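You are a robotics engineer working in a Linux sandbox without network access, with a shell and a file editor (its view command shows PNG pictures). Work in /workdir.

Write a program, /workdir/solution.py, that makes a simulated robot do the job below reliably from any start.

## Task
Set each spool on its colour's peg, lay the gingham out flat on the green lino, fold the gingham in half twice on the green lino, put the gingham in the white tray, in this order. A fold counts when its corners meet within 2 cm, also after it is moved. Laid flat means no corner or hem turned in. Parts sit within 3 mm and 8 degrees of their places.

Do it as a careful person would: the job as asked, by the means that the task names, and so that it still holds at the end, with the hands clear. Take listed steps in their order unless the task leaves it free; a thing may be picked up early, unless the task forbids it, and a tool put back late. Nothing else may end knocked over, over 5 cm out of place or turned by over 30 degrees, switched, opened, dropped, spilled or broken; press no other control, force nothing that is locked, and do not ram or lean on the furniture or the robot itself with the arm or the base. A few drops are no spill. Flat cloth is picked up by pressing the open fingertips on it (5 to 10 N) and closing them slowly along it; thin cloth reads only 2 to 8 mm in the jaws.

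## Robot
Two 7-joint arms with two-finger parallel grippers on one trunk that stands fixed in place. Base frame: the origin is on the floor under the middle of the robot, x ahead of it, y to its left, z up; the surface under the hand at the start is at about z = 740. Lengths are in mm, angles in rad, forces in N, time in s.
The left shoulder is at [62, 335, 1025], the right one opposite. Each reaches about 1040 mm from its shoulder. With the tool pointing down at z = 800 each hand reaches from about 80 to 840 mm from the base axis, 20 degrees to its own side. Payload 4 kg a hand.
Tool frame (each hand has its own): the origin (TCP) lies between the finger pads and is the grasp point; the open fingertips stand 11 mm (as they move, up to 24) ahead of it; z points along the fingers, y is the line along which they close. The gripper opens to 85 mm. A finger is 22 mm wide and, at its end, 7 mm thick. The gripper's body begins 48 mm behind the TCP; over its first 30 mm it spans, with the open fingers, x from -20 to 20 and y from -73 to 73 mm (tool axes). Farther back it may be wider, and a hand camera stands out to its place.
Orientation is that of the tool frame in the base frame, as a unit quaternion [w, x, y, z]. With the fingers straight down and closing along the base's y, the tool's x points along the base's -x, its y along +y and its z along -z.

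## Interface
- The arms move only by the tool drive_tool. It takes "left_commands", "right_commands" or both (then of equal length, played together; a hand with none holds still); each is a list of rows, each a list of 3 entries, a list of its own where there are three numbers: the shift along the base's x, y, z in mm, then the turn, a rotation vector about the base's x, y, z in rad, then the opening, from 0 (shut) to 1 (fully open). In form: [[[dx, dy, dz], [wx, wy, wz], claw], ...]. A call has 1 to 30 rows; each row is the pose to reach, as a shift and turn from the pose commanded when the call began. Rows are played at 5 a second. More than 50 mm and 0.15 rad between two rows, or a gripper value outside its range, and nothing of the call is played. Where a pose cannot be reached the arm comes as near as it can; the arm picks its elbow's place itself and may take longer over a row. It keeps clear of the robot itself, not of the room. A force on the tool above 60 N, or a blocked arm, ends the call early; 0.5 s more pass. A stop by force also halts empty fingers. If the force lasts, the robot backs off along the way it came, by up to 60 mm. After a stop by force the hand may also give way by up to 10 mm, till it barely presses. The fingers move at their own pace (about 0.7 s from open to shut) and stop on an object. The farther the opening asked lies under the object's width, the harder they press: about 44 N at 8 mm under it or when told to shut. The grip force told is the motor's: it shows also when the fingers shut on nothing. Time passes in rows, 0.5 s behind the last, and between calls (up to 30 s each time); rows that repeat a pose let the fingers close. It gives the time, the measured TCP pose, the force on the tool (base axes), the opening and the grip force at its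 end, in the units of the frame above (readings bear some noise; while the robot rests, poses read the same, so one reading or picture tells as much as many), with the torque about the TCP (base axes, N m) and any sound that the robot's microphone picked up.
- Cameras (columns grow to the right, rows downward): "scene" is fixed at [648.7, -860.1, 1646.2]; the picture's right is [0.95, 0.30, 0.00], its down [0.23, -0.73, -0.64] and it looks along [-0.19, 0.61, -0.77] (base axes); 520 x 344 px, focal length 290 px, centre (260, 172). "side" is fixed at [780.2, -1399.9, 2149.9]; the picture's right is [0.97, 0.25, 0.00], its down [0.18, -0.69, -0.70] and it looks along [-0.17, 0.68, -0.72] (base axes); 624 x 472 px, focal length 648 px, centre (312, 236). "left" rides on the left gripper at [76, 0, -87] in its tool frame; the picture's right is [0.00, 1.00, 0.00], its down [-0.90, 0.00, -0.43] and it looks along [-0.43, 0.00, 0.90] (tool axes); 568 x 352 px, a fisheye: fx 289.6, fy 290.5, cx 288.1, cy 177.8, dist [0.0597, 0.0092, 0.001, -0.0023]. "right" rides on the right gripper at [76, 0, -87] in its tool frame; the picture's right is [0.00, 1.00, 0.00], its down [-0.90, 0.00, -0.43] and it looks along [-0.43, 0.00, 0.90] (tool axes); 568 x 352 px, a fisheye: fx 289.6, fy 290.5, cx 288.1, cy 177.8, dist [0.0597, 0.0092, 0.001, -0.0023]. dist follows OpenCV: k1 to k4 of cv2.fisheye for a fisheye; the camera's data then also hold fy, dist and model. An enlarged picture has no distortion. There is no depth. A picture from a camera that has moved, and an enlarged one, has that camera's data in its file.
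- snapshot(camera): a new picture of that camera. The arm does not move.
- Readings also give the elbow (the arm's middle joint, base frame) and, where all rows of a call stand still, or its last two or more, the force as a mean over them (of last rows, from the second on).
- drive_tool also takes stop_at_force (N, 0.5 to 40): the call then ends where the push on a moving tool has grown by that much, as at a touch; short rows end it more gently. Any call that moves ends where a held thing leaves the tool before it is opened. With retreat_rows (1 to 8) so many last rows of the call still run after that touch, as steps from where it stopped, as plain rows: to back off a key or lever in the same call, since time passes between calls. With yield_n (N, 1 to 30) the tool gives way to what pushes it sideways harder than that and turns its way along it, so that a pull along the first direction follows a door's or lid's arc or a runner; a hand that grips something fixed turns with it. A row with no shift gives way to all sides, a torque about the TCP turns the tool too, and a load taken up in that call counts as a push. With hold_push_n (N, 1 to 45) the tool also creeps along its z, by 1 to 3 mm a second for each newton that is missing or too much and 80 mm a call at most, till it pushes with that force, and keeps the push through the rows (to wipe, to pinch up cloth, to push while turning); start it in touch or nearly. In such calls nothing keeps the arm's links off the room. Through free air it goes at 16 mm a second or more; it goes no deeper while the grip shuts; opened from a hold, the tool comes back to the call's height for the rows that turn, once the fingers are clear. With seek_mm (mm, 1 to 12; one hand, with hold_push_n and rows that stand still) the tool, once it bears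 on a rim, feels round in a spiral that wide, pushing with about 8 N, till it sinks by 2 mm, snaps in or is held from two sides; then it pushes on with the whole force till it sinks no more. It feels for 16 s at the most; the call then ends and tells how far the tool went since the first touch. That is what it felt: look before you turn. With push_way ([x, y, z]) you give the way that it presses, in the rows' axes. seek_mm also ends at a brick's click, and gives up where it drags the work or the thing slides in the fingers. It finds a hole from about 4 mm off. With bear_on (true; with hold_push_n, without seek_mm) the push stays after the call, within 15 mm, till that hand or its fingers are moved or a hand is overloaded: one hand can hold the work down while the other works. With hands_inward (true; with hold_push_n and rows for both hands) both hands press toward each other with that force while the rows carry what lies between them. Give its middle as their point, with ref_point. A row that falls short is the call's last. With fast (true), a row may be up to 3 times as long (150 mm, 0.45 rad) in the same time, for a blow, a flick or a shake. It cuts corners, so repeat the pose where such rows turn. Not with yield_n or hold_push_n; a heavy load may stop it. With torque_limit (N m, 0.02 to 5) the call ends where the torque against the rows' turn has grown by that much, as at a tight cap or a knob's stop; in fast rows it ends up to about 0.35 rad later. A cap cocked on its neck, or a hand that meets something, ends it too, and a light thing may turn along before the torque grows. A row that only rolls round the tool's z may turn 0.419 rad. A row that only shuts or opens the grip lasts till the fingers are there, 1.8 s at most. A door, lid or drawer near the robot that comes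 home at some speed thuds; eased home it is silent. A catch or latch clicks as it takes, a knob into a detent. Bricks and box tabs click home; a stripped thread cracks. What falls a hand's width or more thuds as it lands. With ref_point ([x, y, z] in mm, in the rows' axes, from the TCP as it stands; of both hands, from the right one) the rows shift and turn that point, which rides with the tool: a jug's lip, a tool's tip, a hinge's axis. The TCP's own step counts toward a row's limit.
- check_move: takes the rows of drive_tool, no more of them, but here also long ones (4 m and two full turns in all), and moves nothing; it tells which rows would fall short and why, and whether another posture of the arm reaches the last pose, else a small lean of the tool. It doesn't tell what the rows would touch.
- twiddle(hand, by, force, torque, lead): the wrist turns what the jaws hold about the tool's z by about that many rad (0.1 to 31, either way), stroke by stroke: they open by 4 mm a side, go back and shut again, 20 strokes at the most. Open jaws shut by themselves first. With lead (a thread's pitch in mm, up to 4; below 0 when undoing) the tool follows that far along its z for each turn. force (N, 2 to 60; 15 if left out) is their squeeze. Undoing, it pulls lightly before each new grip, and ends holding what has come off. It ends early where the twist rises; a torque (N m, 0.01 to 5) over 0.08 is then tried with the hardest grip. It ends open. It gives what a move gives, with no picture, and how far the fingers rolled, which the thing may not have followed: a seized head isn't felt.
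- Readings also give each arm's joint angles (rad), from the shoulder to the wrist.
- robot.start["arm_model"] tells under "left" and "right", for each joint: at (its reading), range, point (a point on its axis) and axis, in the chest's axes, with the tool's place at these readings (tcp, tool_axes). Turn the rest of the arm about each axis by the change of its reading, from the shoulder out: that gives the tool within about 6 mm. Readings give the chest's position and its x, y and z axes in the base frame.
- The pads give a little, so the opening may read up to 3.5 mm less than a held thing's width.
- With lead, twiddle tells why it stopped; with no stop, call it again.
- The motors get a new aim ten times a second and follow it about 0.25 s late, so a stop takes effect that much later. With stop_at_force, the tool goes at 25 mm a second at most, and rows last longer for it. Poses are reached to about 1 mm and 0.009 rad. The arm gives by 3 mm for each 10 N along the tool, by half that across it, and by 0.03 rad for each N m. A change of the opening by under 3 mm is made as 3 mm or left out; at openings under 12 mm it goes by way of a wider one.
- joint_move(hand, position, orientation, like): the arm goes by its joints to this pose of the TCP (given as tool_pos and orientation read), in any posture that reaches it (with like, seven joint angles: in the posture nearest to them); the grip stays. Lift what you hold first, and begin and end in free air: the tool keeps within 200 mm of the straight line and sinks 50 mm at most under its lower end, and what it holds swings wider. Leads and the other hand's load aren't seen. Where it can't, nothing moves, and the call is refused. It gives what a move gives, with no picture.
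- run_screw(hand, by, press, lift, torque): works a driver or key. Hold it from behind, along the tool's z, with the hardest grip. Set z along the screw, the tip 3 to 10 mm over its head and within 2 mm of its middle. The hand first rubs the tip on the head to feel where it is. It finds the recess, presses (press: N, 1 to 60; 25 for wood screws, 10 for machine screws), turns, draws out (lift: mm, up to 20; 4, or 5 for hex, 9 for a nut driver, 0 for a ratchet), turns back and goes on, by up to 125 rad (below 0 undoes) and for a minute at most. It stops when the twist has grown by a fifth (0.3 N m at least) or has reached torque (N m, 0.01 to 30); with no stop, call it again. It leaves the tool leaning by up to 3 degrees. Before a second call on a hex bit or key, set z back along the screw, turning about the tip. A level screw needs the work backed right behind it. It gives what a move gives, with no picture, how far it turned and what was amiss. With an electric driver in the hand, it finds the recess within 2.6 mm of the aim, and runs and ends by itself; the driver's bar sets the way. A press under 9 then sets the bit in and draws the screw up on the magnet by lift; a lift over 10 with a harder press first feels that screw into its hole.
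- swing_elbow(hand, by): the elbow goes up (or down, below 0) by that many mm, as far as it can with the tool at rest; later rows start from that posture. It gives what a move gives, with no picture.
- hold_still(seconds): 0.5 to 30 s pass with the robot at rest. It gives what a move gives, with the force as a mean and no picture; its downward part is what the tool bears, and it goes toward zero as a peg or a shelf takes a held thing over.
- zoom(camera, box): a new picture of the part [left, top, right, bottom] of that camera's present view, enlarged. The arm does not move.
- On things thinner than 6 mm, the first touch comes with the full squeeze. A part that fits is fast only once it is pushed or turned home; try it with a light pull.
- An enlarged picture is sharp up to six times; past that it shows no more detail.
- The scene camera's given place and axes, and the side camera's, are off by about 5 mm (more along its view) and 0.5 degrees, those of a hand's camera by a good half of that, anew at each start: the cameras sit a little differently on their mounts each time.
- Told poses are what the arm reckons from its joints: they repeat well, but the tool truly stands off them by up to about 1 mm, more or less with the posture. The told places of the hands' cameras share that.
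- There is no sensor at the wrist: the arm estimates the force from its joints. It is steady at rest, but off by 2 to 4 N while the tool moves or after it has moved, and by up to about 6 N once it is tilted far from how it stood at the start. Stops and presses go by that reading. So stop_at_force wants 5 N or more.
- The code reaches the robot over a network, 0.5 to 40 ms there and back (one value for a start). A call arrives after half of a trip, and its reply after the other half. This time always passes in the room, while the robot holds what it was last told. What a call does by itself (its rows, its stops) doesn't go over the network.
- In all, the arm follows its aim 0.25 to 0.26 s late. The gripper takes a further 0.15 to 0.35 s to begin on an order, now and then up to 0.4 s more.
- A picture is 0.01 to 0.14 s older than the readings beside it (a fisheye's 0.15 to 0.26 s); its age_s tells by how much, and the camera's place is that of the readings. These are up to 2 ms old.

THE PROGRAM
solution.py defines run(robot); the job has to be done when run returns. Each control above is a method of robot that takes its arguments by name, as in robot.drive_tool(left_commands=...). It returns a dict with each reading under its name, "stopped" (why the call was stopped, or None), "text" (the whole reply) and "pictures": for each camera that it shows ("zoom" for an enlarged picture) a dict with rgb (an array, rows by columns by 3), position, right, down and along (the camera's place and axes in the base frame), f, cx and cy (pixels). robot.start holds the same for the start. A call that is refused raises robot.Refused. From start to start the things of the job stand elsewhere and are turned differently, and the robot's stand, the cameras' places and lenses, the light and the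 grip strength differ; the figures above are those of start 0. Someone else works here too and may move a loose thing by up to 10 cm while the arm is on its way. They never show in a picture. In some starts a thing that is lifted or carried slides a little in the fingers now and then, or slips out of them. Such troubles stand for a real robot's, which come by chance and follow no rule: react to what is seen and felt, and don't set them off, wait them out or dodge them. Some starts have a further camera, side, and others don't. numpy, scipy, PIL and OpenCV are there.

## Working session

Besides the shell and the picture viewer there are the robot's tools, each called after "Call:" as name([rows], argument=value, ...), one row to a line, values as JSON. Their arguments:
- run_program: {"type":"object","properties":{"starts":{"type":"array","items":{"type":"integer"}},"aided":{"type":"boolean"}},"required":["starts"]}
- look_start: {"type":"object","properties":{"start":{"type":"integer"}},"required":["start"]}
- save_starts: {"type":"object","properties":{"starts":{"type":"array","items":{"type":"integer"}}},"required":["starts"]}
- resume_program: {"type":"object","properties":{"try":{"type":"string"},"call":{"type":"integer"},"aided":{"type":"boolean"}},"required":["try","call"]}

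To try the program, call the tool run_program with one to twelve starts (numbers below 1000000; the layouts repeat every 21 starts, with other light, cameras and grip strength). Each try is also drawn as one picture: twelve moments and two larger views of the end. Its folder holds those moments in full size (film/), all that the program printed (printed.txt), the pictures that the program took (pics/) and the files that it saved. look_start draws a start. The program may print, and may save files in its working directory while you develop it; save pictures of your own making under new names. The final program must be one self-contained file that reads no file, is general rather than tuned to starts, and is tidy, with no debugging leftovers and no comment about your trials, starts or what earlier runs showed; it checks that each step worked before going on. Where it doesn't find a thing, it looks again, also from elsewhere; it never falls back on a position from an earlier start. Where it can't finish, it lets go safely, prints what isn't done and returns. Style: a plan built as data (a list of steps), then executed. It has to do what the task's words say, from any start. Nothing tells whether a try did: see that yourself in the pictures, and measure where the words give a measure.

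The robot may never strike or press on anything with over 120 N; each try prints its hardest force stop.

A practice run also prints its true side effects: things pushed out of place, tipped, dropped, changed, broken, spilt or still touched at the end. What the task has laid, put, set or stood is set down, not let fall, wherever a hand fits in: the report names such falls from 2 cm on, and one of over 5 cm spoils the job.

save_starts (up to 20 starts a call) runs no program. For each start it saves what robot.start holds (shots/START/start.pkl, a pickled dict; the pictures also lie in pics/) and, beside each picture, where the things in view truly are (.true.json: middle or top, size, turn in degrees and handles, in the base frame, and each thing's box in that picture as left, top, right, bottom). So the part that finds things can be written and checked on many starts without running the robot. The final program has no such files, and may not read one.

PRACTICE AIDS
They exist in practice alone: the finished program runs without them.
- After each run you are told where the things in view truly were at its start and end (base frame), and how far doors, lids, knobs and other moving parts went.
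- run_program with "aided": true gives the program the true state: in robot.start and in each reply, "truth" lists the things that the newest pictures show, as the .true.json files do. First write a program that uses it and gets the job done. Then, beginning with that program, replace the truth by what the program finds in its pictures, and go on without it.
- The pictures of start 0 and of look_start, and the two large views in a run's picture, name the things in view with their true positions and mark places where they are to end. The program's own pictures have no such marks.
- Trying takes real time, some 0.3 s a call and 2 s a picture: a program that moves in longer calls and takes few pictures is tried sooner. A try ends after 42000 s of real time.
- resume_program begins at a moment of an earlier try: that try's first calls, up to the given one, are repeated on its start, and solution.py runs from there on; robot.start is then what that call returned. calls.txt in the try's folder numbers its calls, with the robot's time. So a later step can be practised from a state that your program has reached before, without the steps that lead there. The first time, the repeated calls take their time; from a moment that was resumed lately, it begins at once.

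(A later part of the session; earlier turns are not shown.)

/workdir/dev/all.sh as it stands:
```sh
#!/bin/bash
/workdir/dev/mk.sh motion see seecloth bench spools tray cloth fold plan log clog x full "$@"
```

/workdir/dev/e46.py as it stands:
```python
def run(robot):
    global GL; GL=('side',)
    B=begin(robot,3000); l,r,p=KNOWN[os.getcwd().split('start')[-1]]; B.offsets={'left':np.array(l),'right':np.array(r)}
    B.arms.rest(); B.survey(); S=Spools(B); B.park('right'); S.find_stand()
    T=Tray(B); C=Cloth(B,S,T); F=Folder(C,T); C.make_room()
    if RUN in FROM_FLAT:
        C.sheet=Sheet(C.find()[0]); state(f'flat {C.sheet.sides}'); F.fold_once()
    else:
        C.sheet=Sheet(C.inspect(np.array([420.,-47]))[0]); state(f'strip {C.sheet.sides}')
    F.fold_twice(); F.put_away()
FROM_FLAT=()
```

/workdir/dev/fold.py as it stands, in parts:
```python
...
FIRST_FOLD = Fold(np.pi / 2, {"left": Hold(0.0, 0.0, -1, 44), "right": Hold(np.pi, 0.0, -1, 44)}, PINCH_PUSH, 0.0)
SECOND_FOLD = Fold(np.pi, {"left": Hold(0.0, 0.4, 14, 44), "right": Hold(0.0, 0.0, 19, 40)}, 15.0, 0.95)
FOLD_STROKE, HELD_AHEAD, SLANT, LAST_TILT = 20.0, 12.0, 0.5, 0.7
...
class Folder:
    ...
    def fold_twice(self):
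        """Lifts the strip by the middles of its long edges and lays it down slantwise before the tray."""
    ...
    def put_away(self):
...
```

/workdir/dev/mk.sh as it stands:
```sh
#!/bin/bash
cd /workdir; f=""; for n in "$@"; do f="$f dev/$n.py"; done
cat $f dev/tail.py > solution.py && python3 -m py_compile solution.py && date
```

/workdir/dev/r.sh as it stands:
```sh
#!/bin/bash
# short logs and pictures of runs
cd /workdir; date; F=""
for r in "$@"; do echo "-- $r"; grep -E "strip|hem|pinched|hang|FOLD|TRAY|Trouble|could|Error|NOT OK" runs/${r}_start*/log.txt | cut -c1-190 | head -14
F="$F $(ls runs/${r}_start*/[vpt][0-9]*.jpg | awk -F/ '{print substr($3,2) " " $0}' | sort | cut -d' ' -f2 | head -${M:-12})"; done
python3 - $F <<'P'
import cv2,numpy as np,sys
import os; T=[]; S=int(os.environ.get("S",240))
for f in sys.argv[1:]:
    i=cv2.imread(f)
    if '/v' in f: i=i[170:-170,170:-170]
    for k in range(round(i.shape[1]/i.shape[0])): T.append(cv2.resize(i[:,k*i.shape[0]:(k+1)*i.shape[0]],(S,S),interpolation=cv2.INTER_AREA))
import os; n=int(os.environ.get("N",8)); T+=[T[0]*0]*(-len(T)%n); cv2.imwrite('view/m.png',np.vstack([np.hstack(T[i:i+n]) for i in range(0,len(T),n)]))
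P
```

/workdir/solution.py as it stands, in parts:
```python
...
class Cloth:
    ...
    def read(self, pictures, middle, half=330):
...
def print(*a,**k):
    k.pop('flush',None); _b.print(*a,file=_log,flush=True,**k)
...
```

Call:
resume_program(try="106_start8", call=164, aided=true)

```text
start 8: the program ran to its end; ended at 392 s after 32 calls; force stops 0; side effects: none; picture: runs/166_start8/film.png
truly, at the start (base frame, mm): red linen spool middle [493.0, 207.0, 769.0], turned -90.0 degrees; green linen spool middle [641.0, 231.0, 769.0], turned -14.0 degrees; blue linen spool middle [373.0, 207.0, 769.0], turned -90.0 degrees; yellow linen spool middle [433.0, 207.0, 769.0], turned -90.0 degrees; black linen spool middle [553.0, 207.0, 769.0], turned -90.0 degrees; gingham middle [778.0, 235.0, 759.0], its own corners [[781.0, 200.0, 742.0], [794.0, 108.0, 756.0], [798.0, 100.0, 763.0], [672.0, 289.0, 741.0]], 27% lying open; green lino top [590.0, -85.0, 740.0], turned -90.0 degrees; fabric tray top [476.0, -430.0, 744.0], turned -73.0 degrees; thread stand middle [493.0, 295.0, 772.0], turned -90.0 degrees; thread board middle [493.0, 255.0, 744.0], turned -90.0 degrees; white tray middle [476.0, -430.0, 755.0], turned -73.0 degrees; yellow painting t-shirt middle [766.0, -410.0, 775.0], its own corners (two of the hem, then the upper outer ends) [[847.0, -415.0, 742.0], [771.0, -433.0, 741.0], [750.0, -312.0, 741.0], [827.0, -483.0, 743.0]], the middle of its top edge [674.0, -357.0, 742.0], 17% lying open
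truly, at the end (base frame, mm): red linen spool middle [493.0, 207.0, 769.0], turned -90.0 degrees; green linen spool middle [672.0, 236.0, 754.0], turned -90.0 degrees; blue linen spool middle [373.0, 207.0, 769.0], turned -90.0 degrees; yellow linen spool middle [433.0, 207.0, 769.0], turned -90.0 degrees; black linen spool middle [553.0, 207.0, 769.0], turned -90.0 degrees; gingham middle [479.0, -95.0, 744.0], its own corners [[597.0, -135.0, 745.0], [596.0, -137.0, 742.0], [590.0, -147.0, 741.0], [588.0, -135.0, 752.0]], 27% lying open; green lino top [590.0, -85.0, 740.0], turned -90.0 degrees; fabric tray top [476.0, -430.0, 744.0], turned -73.0 degrees; thread stand middle [493.0, 295.0, 772.0], turned -90.0 degrees; white tray middle [476.0, -430.0, 755.0], turned -73.0 degrees; thread board middle [493.0, 255.0, 744.0], turned -90.0 degrees
```

Call:
resume_program(try="106_start8", call=164, aided=true)

```text
start 8: the program ran to its end; ended at 396 s after 32 calls; force stops 0; side effects: none; picture: runs/167_start8/film.png
truly, at the start (base frame, mm): red linen spool middle [493.0, 207.0, 769.0], turned -90.0 degrees; green linen spool middle [641.0, 231.0, 769.0], turned -14.0 degrees; blue linen spool middle [373.0, 207.0, 769.0], turned -90.0 degrees; yellow linen spool middle [433.0, 207.0, 769.0], turned -90.0 degrees; black linen spool middle [553.0, 207.0, 769.0], turned -90.0 degrees; gingham middle [778.0, 235.0, 759.0], its own corners [[781.0, 200.0, 742.0], [794.0, 108.0, 756.0], [798.0, 100.0, 763.0], [672.0, 289.0, 741.0]], 27% lying open; green lino top [590.0, -85.0, 740.0], turned -90.0 degrees; fabric tray top [476.0, -430.0, 744.0], turned -73.0 degrees; thread stand middle [493.0, 295.0, 772.0], turned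 -90.0 degrees; thread board middle [493.0, 255.0, 744.0], turned -90.0 degrees; white tray middle [476.0, -430.0, 755.0], turned -73.0 degrees; yellow painting t-shirt middle [766.0, -410.0, 775.0], its own corners (two of the hem, then the upper outer ends) [[847.0, -415.0, 742.0], [771.0, -433.0, 741.0], [750.0, -312.0, 741.0], [827.0, -483.0, 743.0]], the middle of its top edge [674.0, -357.0, 742.0], 17% lying open
truly, at the end (base frame, mm): red linen spool middle [493.0, 207.0, 769.0], turned -90.0 degrees; green linen spool middle [672.0, 236.0, 754.0], turned -90.0 degrees; blue linen spool middle [373.0, 207.0, 769.0], turned -90.0 degrees; yellow linen spool middle [433.0, 207.0, 769.0], turned -90.0 degrees; black linen spool middle [553.0, 207.0, 769.0], turned -90.0 degrees; gingham middle [480.0, -89.0, 744.0], its own corners [[601.0, -123.0, 744.0], [597.0, -129.0, 743.0], [594.0, -135.0, 741.0], [589.0, -132.0, 751.0]], 26% lying open; green lino top [590.0, -85.0, 740.0], turned -90.0 degrees; fabric tray top [476.0, -430.0, 744.0], turned -73.0 degrees; thread stand middle [493.0, 295.0, 772.0], turned -90.0 degrees; white tray middle [476.0, -430.0, 755.0], turned -73.0 degrees; thread board middle [493.0, 255.0, 744.0], turned -90.0 degrees
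```

```bash
cd /workdir; S=270 N=6 M=12 dev/r.sh 165 166 167 >/dev/null; for r in 165 166 167; do grep -E "^\{|pinched|hang|laid|FOLD|Err|Troub" runs/${r}_start8/log.txt | cut -c1-215; done
```

```text
{'w': 35, 'd': 19, 'dy': 0, 'tilt': 1.1, 'stop': 0}
[19 t362] pinched l[340, -52, 788] w3.2 r[486, -51, 786] w2.4 [[500, 123, 742], [504, -222, 741], [515, -212, 741], [507, 106, 748]] 0.47
[22 t369] hang ('u', [24, -47, -10, 32], 'v', [-96, -52, 81, 67]) l[636, 95, 948] w3.2 r[705, -34, 948] w2.4 [[664, 116, 741], [623, 43, 741], [719, -56, 774], [749, -24, 785]] 0.12
[23 t374] laid [19, 80, 120, 138, 156, 173] ('u', [55, -22, -16, -17], 'v', [-79, -59, 78, 60]) l[357, -57, 768] w3.2 r[427, -186, 770] w2.4 [[580, 35, 750], [521, -19, 741], [592, -137, 741], [583, -121, 747]] 0.3
[25 t377] FOLD [19, 80, 120, 138, 156, 173] l[339, -67, 832] w20.0 r[409, -196, 834] w19.6 [[580, 35, 750], [521, -19, 741], [592, -137, 741], [583, -121, 747]] 0.31
{'w': 36, 'd': 22, 'dy': 1.5, 'tilt': 1.1, 'stop': 0}
[19 t359] pinched l[340, -51, 787] w3.2 r[482, -54, 786] w3.2 [[505, 109, 741], [510, -213, 741], [514, -213, 742], [505, 102, 749]] 0.44
[22 t366] hang ('u', [2, -10, -18, 27], 'v', [-1, 1, 6, -6]) l[637, 93, 947] w3.2 r[705, -32, 948] w3.2 [[734, -48, 775], [725, -56, 774], [720, -64, 776], [754, -32, 789]] 0.07
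[23 t371] laid [2, 11, 12, 13, 14, 17] ('u', [5, 4, -7, -2], 'v', [-1, 0, 7, -6]) l[358, -58, 769] w3.2 r[426, -184, 771] w3.6 [[596, -136, 745], [595, -137, 743], [589, -148, 741], [587, -135, 752]] 0.26
[25 t375] FOLD [4, 11, 12, 13, 14, 16] l[340, -69, 832] w20.4 r[408, -194, 833] w20.4 [[597, -135, 745], [596, -137, 742], [590, -147, 741], [588, -135, 752]] 0.27
{'w': 36, 'd': 17, 'dy': -1.5, 'tilt': 1.25, 'stop': 0}
[19 t363] pinched l[339, -51, 786] w4.4 r[488, -51, 786] w3.2 [[500, 112, 742], [512, -210, 741], [515, -212, 742], [500, 104, 749]] 0.45
[22 t370] hang ('u', [3, -10, -22, 28], 'v', [-2, 1, 2, -1]) l[635, 96, 947] w4.0 r[705, -35, 947] w3.2 [[737, -41, 774], [727, -50, 775], [717, -57, 777], [759, -30, 794]] 0.07
[23 t375] laid [7, 7, 12, 12, 13, 16] ('u', [8, 2, -3, -7], 'v', [-3, 0, 4, -1]) l[356, -56, 769] w4.0 r[428, -187, 770] w2.8 [[600, -124, 745], [596, -129, 743], [594, -135, 741], [588, -133, 751]] 0.26
[25 t378] FOLD [7, 7, 12, 12, 14, 17] l[338, -66, 833] w20.0 r[410, -198, 833] w20.0 [[601, -123, 744], [597, -129, 743], [594, -135, 741], [589, -132, 751]] 0.26
```

```bash
cd /workdir
sed -i 's/Hold(0.0, 0.0, 19, 40)}, 15.0, 0.95)/Hold(0.0, 0.0, 21, 39)}, 18.0, 1.15)/' dev/fold.py
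python3 - <<'E'
s=open('/workdir/dev/e46.py').read()
s=s.replace("    F.fold_twice(); F.put_away()","""    cf=F.check_fold
    def soft(o):
        try: cf(o)
        except Trouble: print('REJECT')
    F.check_fold=soft; F.fold_twice(); F.put_away()""").replace("GL=('side',)","GL=()")
open('/workdir/dev/e46.py','w').write(s)
E
dev/all.sh e46; python3 -c "import ast;ast.parse(open('solution.py').read())"
```

```text
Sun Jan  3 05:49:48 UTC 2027
```

Call:
resume_program(try="106_start8", call=164, aided=true)

```text
start 8: the program ran to its end; ended at 472 s after 80 calls; force stops 0; side effects: none; picture: runs/168_start8/film.png
truly, at the start (base frame, mm): red linen spool middle [493.0, 207.0, 769.0], turned -90.0 degrees; green linen spool middle [641.0, 231.0, 769.0], turned -14.0 degrees; blue linen spool middle [373.0, 207.0, 769.0], turned -90.0 degrees; yellow linen spool middle [433.0, 207.0, 769.0], turned -90.0 degrees; black linen spool middle [553.0, 207.0, 769.0], turned -90.0 degrees; gingham middle [778.0, 235.0, 759.0], its own corners [[781.0, 200.0, 742.0], [794.0, 108.0, 756.0], [798.0, 100.0, 763.0], [672.0, 289.0, 741.0]], 27% lying open; green lino top [590.0, -85.0, 740.0], turned -90.0 degrees; fabric tray top [476.0, -430.0, 744.0], turned -73.0 degrees; thread stand middle [493.0, 295.0, 772.0], turned -90.0 degrees; thread board middle [493.0, 255.0, 744.0], turned -90.0 degrees; white tray middle [476.0, -430.0, 755.0], turned -73.0 degrees; yellow painting t-shirt middle [766.0, -410.0, 775.0], its own corners (two of the hem, then the upper outer ends) [[847.0, -415.0, 742.0], [771.0, -433.0, 741.0], [750.0, -312.0, 741.0], [827.0, -483.0, 743.0]], the middle of its top edge [674.0, -357.0, 742.0], 17% lying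 open
truly, at the end (base frame, mm): red linen spool middle [493.0, 207.0, 769.0], turned -90.0 degrees; green linen spool middle [672.0, 236.0, 754.0], turned -90.0 degrees; blue linen spool middle [373.0, 207.0, 769.0], turned -90.0 degrees; yellow linen spool middle [433.0, 207.0, 769.0], turned -90.0 degrees; black linen spool middle [553.0, 207.0, 769.0], turned -90.0 degrees; gingham middle [462.0, -430.0, 748.0], its own corners [[484.0, -304.0, 747.0], [485.0, -306.0, 745.0], [512.0, -318.0, 745.0], [506.0, -324.0, 756.0]], 27% lying open; green lino top [590.0, -85.0, 740.0], turned -90.0 degrees; fabric tray top [476.0, -430.0, 744.0], turned -73.0 degrees; white tray middle [476.0, -430.0, 755.0], turned -73.0 degrees; thread stand middle [493.0, 295.0, 772.0], turned -90.0 degrees; thread board middle [493.0, 255.0, 744.0], turned -90.0 degrees; wing nut middle [627.0, -620.0, 751.0], turned -10.0 degrees; black collar middle [595.0, -665.0, 746.0], turned -90.0 degrees; yellow painting t-shirt middle [766.0, -410.0, 775.0], its own corners (two of the hem, then the upper outer ends) [[847.0, -415.0, 742.0], [771.0, -433.0, 741.0], [750.0, -312.0, 741.0], [827.0, -483.0, 743.0]], the middle of its top edge [674.0, -357.0, 742.0], 17% lying open; wing nut middle [692.0, -620.0, 751.0], turned 7.0 degrees
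```

```bash
cd /workdir; S=300 N=5 M=15 dev/r.sh 168 >/dev/null; cut -c1-230 runs/168_start8/log.txt | tail -n +5 | head -40
```

```text
  middle off 0.7 0.159
  middle off 1.3 0.155
[47 t408]   NOT OK {'left': (array([342., -58., 796.]), 3.15, array([ 0.4, -0. ]), array([340., -52., 785.]), 3.15, [0.96, 0.726, -0.309, 1.948, 1.107, 0.653, -2.15]), 'right': (array([487., -49., 794.]), 3.14, array([0., 0.]), ar
[47 t408] pinched l[340, -52, 785] w4.4 r[484, -52, 783] w3.2 [[510, 111, 742], [513, -211, 741], [518, -211, 742], [512, 104, 749]] 0.46
[49 t415] hang ('u', [4, -11, -21, 29], 'v', [-6, -4, 10, 0]) l[646, 94, 947] w4.0 r[715, -32, 948] w3.2 [[748, -28, 766], [736, -37, 767], [734, -54, 775], [773, -22, 789]] 0.08
[50 t419] laid [3, 15, 21, 23, 29, 31] ('u', [11, 9, -13, -7], 'v', [-8, -7, 12, 3]) l[368, -57, 769] w4.0 r[437, -184, 769] w3.6 [[611, -110, 743], [610, -112, 741], [600, -139, 741], [600, -128, 751]] 0.27
[52 t422] left [3, 14, 22, 23, 28, 31] l[350, -67, 833] w20.0 r[418, -194, 833] w20.4 [[612, -109, 743], [610, -111, 741], [601, -138, 741], [601, -128, 751]] 0.27
[59 t439] FOLD deeper [ 9.7 19.9] broader [3.3 5. ] flaw 16.3 miss [3, 14, 22, 23, 28, 31] l[400, 480, 1070] w20.0 [[612, -109, 743], [610, -111, 741], [601, -138, 741], [601, -128, 751]] 0.27
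REJECT
[65 t446] FOLD deeper [ 9.5 20. ] broader [3.5 4.9] flaw 16.2 miss [3, 14, 22, 23, 28, 31] l[400, 480, 1070] w20.0 [[612, -109, 743], [610, -111, 741], [601, -138, 741], [601, -128, 751]] 0.27
REJECT
[65 t446] TRAY over 315 l[400, 480, 1070] w20.0 [[612, -109, 743], [610, -111, 741], [601, -138, 741], [601, -128, 751]] 0.27
[70 t456] pinched l[400, 480, 1070] w20.0 r[417, -118, 791] w6.0 [[613, -109, 743], [611, -111, 741], [602, -138, 741], [601, -128, 751]] 0.26
[71 t456] hitched [3, 14, 22, 24, 28, 31] l[400, 480, 1070] w20.0 r[417, -118, 791] w6.0 [[613, -109, 743], [611, -111, 741], [602, -138, 741], [601, -128, 751]] 0.26
[80 t472] FOLD deeper [ 4.  27.5] broader [-1.2  4.8] flaw 15.9 miss [3, 14, 30, 30, 31, 31] l[400, 480, 1070] w20.0 [[484, -304, 747], [485, -306, 745], [512, -318, 745], [506, -324, 756]] 0.27
REJECT
[80 t472] TRAY over -1 l[400, 480, 1070] w20.0 [[484, -304, 747], [485, -306, 745], [512, -318, 745], [506, -324, 756]] 0.27
```

```bash
cd /workdir && ls dev | head -100 && wc -l dev/motion.py dev/see.py dev/seecloth.py dev/bench.py dev/spools.py dev/tray.py dev/cloth.py dev/fold.py dev/plan.py && cat dev/all.sh
```

```text
all.sh
base.py
bench.py
cal.py
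cal2.py
cal3.py
cast.py
clog.py
cloth.py
cloth_v1.py
cloth_v2.py
cloth_v3.py
cs.py
ctx.sh
curl.py
dbg.py
e1.py
e10.py
e11.py
e12.py
e13.py
e14.py
e15.py
e16.py
e17.py
e18.py
e19.py
e2.py
e20.py
e21.py
e23.py
e24.py
e25.py
e26.py
e27.py
e28.py
e29.py
e3.py
e30.py
e31.py
e32.py
e33.py
e34.py
e35.py
e36.py
e37.py
e38.py
e39.py
e4.py
e40.py
e41.py
e42.py
e43.py
e44.py
e45.py
e46.py
e47.py
e48.py
e49.py
e5.py
e50.py
e51.py
e52.py
e53.py
e54.py
e55.py
e56.py
e57.py
e58.py
e59.py
e6.py
e60.py
e61.py
e62.py
e63.py
e64.py
e65.py
e7.py
e8.py
e9.py
ears.py
ed.py
fine.py
fk.py
fold.py
fold_v1.py
fold_v2.py
fold_v3.py
fold_v4.py
fold_v5.py
fold_v6.py
full.py
h.py
held.py
lay.py
log.py
mk.sh
mont.py
motion.py
noS.py
  185 dev/motion.py
  307 dev/see.py
  122 dev/seecloth.py
  194 dev/bench.py
  267 dev/spools.py
   68 dev/tray.py
  366 dev/cloth.py
  187 dev/fold.py
   44 dev/plan.py
 1740 total
#!/bin/bash
/workdir/dev/mk.sh motion see seecloth bench spools tray cloth fold plan log clog x full "$@"
```

```bash
cd /workdir && cat dev/fold.py
```

```text
# ---------------------------------------------------------------- folding

Hold = collections.namedtuple("Hold", "roll lean depth width")
Fold = collections.namedtuple("Fold", "line holds push tilt")
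FIRST_FOLD = Fold(np.pi / 2, {"left": Hold(0.0, 0.0, -1, 44), "right": Hold(np.pi, 0.0, -1, 44)}, PINCH_PUSH, 0.0)
SECOND_FOLD = Fold(np.pi, {"left": Hold(0.0, 0.4, 14, 44), "right": Hold(0.0, 0.0, 21, 39)}, 18.0, 1.15)
FOLD_STROKE, HELD_AHEAD, SLANT, LAST_TILT = 20.0, 12.0, 0.5, 0.7
TOW_WIDTH, TOW_DEPTH, TOW_TILT = 32.0, 4.0, 0.17
TRAILER, STEER = 152.0, 0.62


def edge_pose(hold, hand, xy, line):
    """The pose that leans inward, with the outer corners of the fingertips just over the cloth, well inside its edge."""
    inward = -side_of(hand) * toward(line)
    pose = Pose(at(xy + hold.depth * inward, TABLE + 9), line + hold.roll, hold.lean * inward, hold.width)
    return pose.shifted(11 * at(np.cos(hold.lean) * inward, np.sin(hold.lean)) - tip_ahead(hold.width) * pose.axes[:, 2])


def held_point(pose):
    return pose.p + HELD_AHEAD * pose.axes[:, 2]


def tilted(pose, vector):
    """The pose, turned about its TCP by this rotation vector."""
    yaw, lean = split_axes(rotation(vector) @ pose.axes)
    return pose.but(yaw=pose.yaw + wrap(yaw - pose.yaw), lean=lean)


def tow_path(hitch, facing, goal, way):
    """The places and headings of a towed cloth's front that bring it to the goal, heading about that way."""
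    path = []
    while (goal - hitch) @ way > 1 and len(path) < 60:
        axle = hitch - TRAILER * toward(facing)
        aim = goal + ((axle - goal) @ way + 110) * way
        steer = np.clip(3 * wrap(heading(aim - axle) - facing), -STEER, STEER)
        step = min(15.0, (goal - hitch) @ way + 1)
        hitch, facing = hitch + step * toward(facing + steer), facing + step * np.sin(steer) / TRAILER
        path.append((hitch, facing, (goal - hitch) @ way))
    return path


class Folder:
    """Folds the cloth by lifting its middle line and laying it down to one side, and tows it into the tray."""

    def __init__(self, cloth, tray):
        self.cloth, self.tray, self.bench, self.arms = cloth, tray, cloth.bench, cloth.arms
        self.spine_way = self.depth = self.breadth = None

    def take_middle(self, fold):
        """Pinches both ends of the stripe's edge that runs through the middle of the cloth."""
        cloth, bench = self.cloth, self.bench
        ends = dict(zip(HANDS, cloth.sheet.edge_middles(toward(fold.line))[::2]))
        span = ends["left"] - ends["right"]
        line, way = fold.line + wrap(heading(span) - fold.line), across(unit(span))
        self.depth, self.breadth = cloth.sheet.extent(way).mean() / 2, cloth.sheet.extent(span).mean()
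        wave = 1j * np.sign(stripes(cloth.view, ends["right"], way, unit(span), norm(span) - 4).imag)
        over = {hand: edge_pose(fold.holds[hand], hand, ends[hand], line).shifted(50 * UP).but(width=FULL_OPENING) for hand in HANDS}
        bench.park("left")
        for hand in reversed(HANDS):
            bench.swing_to(hand, reachable(hand, over[hand].shifted(at(45 * side_of(hand) * unit(span), 130))))
        bench.move({hand: [over[hand]] for hand in HANDS})
        for hand in HANDS:
            inward = -side_of(hand) * unit(span)
            place = ends[hand] + max(fold.holds[hand].depth - 4, 0) * inward
            view = Map([bench.picture(hand, FINGERTIPS)], TABLE + 2, place, 60, 0.5)
            top(view)  # dev
            seen = stripes(view, place, way, inward, 4 + CHECK)
            print("  middle off", round(np.angle(seen / wave) / (2 * np.pi) * CHECK, 1), round(abs(seen), 3))  # dev
            ends[hand] = ends[hand] + np.angle(seen / wave) / (2 * np.pi) * CHECK * way
            ends[hand] = ends[hand] + DY.get(hand, 0) * way  # dev
        cloth.pinch({hand: edge_pose(fold.holds[hand], hand, ends[hand], line) for hand in HANDS}, fold.push)

    def lay_over(self, fold, end, line, drag):
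        """Lifts the cloth till both halves hang and lays it down, so that the fold comes to lie at the end, along that line."""
        arms, move = self.arms, self.cloth.move_abreast
        left, right = (held_point(arms.pose(hand))[:2] for hand in HANDS)
        middle, gap, turn = (left + right) / 2, norm(left - right) + 1, wrap(heading(left - right) - line)
        self.spine_way = way = across(toward(line))

        def stage(xy, height, angle=line, tilt=fold.tilt):
            poses = {}
            for hand, hold in fold.holds.items():
                outward = side_of(hand) * toward(angle)
                place = at(xy + gap / 2 * outward, TABLE + height)
                pose = Pose(place + HELD_AHEAD * UP, angle + hold.roll, -hold.lean * outward, 0)
                pose = reachable(hand, tilted(pose, at(-tilt * toward(angle), 0)))
                poses[hand] = off_shoulder(hand, pose.shifted(place - held_point(pose)))
            return poses

        start = end - drag * way
        move([stage(middle, height, line + turn, 0) for height in (110, self.depth + 25)] +
             [stage(middle + t * (start - middle), self.depth + 25, line + (1 - t) * turn, t * t * fold.tilt)
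              for t in (0.25, 0.5, 0.75, 1)], step=30)
        arms.rest(1.0)
        state(f"hang {uv(way)}"); glance(self.bench, start)  # dev
        self.cloth.check_hold(HANDS)
        short = 0 if fold.tilt else FOLD_STROKE - 5
        tilt = min(fold.tilt, LAST_TILT)
        move([stage(start, self.depth), stage(end - 0.65 * drag * way, self.depth - 33)] +
             [stage(end - back * way, height, tilt=tilt) for back, height in ((60, 38), (35, 23), (short, 20))], step=25)
        state(f"laid {miss()} {uv(way)}")  # dev
        if fold.tilt:
            arms.move({hand: [arms.pose(hand).but(width=20).shifted(6 * at(-np.cos(tilt) * way, np.sin(tilt)))] * 2
                       for hand in HANDS})
        else:
            arms.grip({hand: 34 for hand in HANDS})
            self.cloth.press(HANDS, 3)
            self.cloth.bear({hand: [arms.pose(hand).shifted(at(FOLD_STROKE * way, 0))] for hand in HANDS}, 3)
        arms.move({hand: [arms.pose(hand).shifted(at((8 + 25 * tilt) * way, rise)) for rise in (20, 60)] for hand in HANDS}, step=15)
        state(f"left {miss()}")  # dev
        return end - self.depth / 2 * way

    def check_fold(self, outline):
        """Layers that do not lie on each other make the outline larger than half the cloth."""
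        self.cloth.sheet = sheet = Sheet(outline)
        deeper, broader = sheet.extent(self.spine_way) - self.depth, sheet.extent(across(self.spine_way)) - self.breadth
        state(f"FOLD deeper {deeper} broader {broader} flaw {sheet.flaw:.1f} miss {miss()}")  # dev
        if abs(deeper).max() > 14 or abs(broader).max() > 18 or sheet.flaw > 15:
            raise Trouble("the corners do not meet")

    def fold_once(self):
        """Lifts the cloth by the middles of its side hems and lays it down toward the robot."""
        cloth = self.cloth
        end = np.array([max(340, cloth.near_end + 35), cloth.place[1]])
        self.take_middle(FIRST_FOLD)
        self.check_fold(cloth.inspect(self.lay_over(FIRST_FOLD, end, FIRST_FOLD.line, min(350, cloth.far_end - end[0])))[0])

    def fold_twice(self):
        """Lifts the strip by the middles of its long edges and lays it down slantwise before the tray."""
        cloth, tray, line = self.cloth, self.tray, np.pi / 2 + SLANT
        y = cloth.strip[0] + 150
        x = tray.middle[0] + (y - 130 - tray.middle[1]) * tray.way[0] / tray.way[1] - 15
        end = np.array([np.clip(x, cloth.near_end + 75, cloth.far_end - 320), y])
        self.take_middle(SECOND_FOLD)
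        near = self.lay_over(SECOND_FOLD, end, line, min(320, (cloth.far_end - 45 - end[0]) / np.cos(SLANT)))
        self.bench.go_home()
        self.check_fold(self.find_square(near))

    def find_square(self, near):
        """The outline of the folded cloth that lies about there, on the lino or in the tray."""
        tray = self.tray
        self.bench.park("left")
        view = Map([self.bench.look("right", near, 400, box=WIDE)], TABLE + 6, near, 230)
        in_tray, at_tray = (view.box(tray.middle, tray.way, half, half) for half in (TRAY_INSIDE, TRAY_HALF + 22))
        white = np.percentile(view.saturation[in_tray & view.seen], 25) if (in_tray & view.seen).any() else 0
        cloth = view.gingham((self.bench.table.at(self.cloth.wood, view.xy) > 0.5) & ~in_tray)
        cloth &= ~at_tray | (view.saturation > white + 0.11)
        outlines = view.outlines(view.grown(view.grown(view.grown(view.grown(cloth, -2), 10), -20), 12))
        top(view)  # dev
        if not outlines or area(outlines[0]) < 100 ** 2:
            raise Trouble("the folded gingham is not where it was")
        return view.outlines(view.filled(hull(view.xy[cloth & view.grown(view.filled(outlines[0]), 5)])))[0]

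    def tow(self):
        """Takes the folded cloth by the middle of its second fold and draws it over the rim into the tray."""
        hand, arms, tray = "right", self.arms, self.tray
        front, rear = self.cloth.sheet.edge_middles(self.spine_way)[::2]
        facing, hitch = heading(front - rear), front - TOW_DEPTH * unit(front - rear)
        path = tow_path(hitch, facing, tray.middle + (self.depth / 2 - 10) * tray.way, tray.way)
        if not path:
            raise Trouble("the gingham lies askew on the tray")
        roll = min(np.pi / 2 * np.arange(-5, 6, 2), key=lambda r: max(abs(f + r - mid_yaw(hand, p)) for p, f, _ in path))
        way = toward(facing)
        pose = over_table(hitch + 22 * TOW_TILT * way, facing + roll, TOW_WIDTH).but(lean=-TOW_TILT * way).shifted(8 * UP)
        if self.cloth.gather({hand: pose}, creep=at(-0.42 * TOW_WIDTH * way, 0)):
            peek(self.bench, [hand]); state(f"hitched {miss()}")  # dev
            arms.go(hand, *[Pose(at(p, TABLE + min(np.interp(left, [0, 25, 70], [34, 50, 74]), 54 + 3 * i)), f + roll, width=0)
                            for i, (p, f, left) in enumerate(path)])
        end = arms.pose(hand)
        self.spine_way = toward(end.yaw - roll)
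        arms.grip({hand: 34})
        arms.go(hand, *[arms.pose(hand).shifted(at(8 * self.spine_way, rise)) for rise in (25, 70)], step=20)
        return end.p[:2] - self.depth / 2 * self.spine_way

    def put_away(self):
        near = self.cloth.sheet.middle
        for _ in range(5):
            self.tray.find()
            outline = self.find_square(near)
            self.check_fold(outline)
            state(f"TRAY over {self.tray.overhang(outline):.0f}")  # dev
            if self.tray.overhang(outline) < 0:
                return
            near = self.tow()
        raise Trouble("the gingham is not inside the tray")
```

```bash
cd /workdir && cat dev/plan.py && cat dev/e43.py && cat dev/e46.py
```

```text
# ---------------------------------------------------------------- the plan

Step = collections.namedtuple("Step", "name act let_go steps_back")
MOST_SETBACKS = 8


def make_plan(bench):
    spools, tray = Spools(bench), Tray(bench)
    cloth = Cloth(bench, spools, tray)
    folder = Folder(cloth, tray)
    return [
        Step("look the table over", bench.get_ready, bench.go_home, 0),
        Step("set each spool on its peg", spools.set_all, spools.recover, 0),
        Step("make room on the lino", cloth.make_room, cloth.let_go, 0),
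        Step("lay the gingham out flat", cloth.lay_flat, cloth.let_go, 0),
        Step("fold the gingham in half", folder.fold_once, cloth.let_go, 1),
        Step("fold it in half again", folder.fold_twice, cloth.let_go, 2),
        Step("put the gingham in the tray", folder.put_away, cloth.let_go, 3),
        Step("see that the spools are still on their pegs", spools.set_all, spools.recover, 0),
        Step("take the hands clear", bench.go_home, bench.go_home, 0),
    ]


def run(robot):
    plan, done, setbacks = make_plan(Bench(robot)), 0, 0
    plan = dev_plan(robot, plan)  # dev
    while done < len(plan):
        step = plan[done]
        try:
            print(stamp(), "==", step.name)  # dev
            step.act()
            done += 1
        except Exception as trouble:
            print(_tb.format_exc()[-500:]) if not isinstance(trouble, Trouble) else 0  # dev
            print(f"could not {step.name}: {trouble}")
            with contextlib.suppress(Trouble, robot.Refused):
                step.let_go()
            done, setbacks = done - step.steps_back, setbacks + 1
            if setbacks > MOST_SETBACKS:
                print("not done:", "; ".join(left.name for left in plan[done:]))
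                return
    print("the job is done")
SKIP=(); LIM=1400
def P0(t): return [(0,44,t),(0,33,t),(0,24,t),(0,14,.6*t),(0,5,0)]
def P1(t): return [(35,44,t),(25,28,t),(22,16,t),(15,10,.5*t),(0,6,0)]
VARS=[dict(w=31,s=30.5,path=P1(.3)),dict(w=38,s=30.5,path=P1(.3)),dict(w=35,s=30.5,path=P0(.4))]
V={}; VN=[int(os.getcwd().split('start')[-1])]
def vary():
    VN[0]+=1; V.update(VARS[VN[0]%len(VARS)]); print('  var',VN[0]%len(VARS))
def run(robot):
    global GL; GL=()
    B=begin(robot,3000); l,r,p=KNOWN[os.getcwd().split('start')[-1]]; B.offsets={'left':np.array(l),'right':np.array(r)}
    B.arms.rest(); B.survey(); S=Spools(B); B.park('right'); S.find_stand()
    T=Tray(B); C=Cloth(B,S,T); F=Folder(C,T); C.make_room()
    if RUN in FROM_FLAT:
        C.sheet=Sheet(C.find()[0]); state(f'flat {C.sheet.sides}'); F.fold_once()
    else:
        C.sheet=Sheet(C.inspect(np.array([420.,-47]))[0]); state(f'strip {C.sheet.sides}')
    cf=F.check_fold
    def soft(o):
        try: cf(o)
        except Trouble: print('REJECT')
    F.check_fold=soft; F.fold_twice(); F.put_away()
FROM_FLAT=()
```

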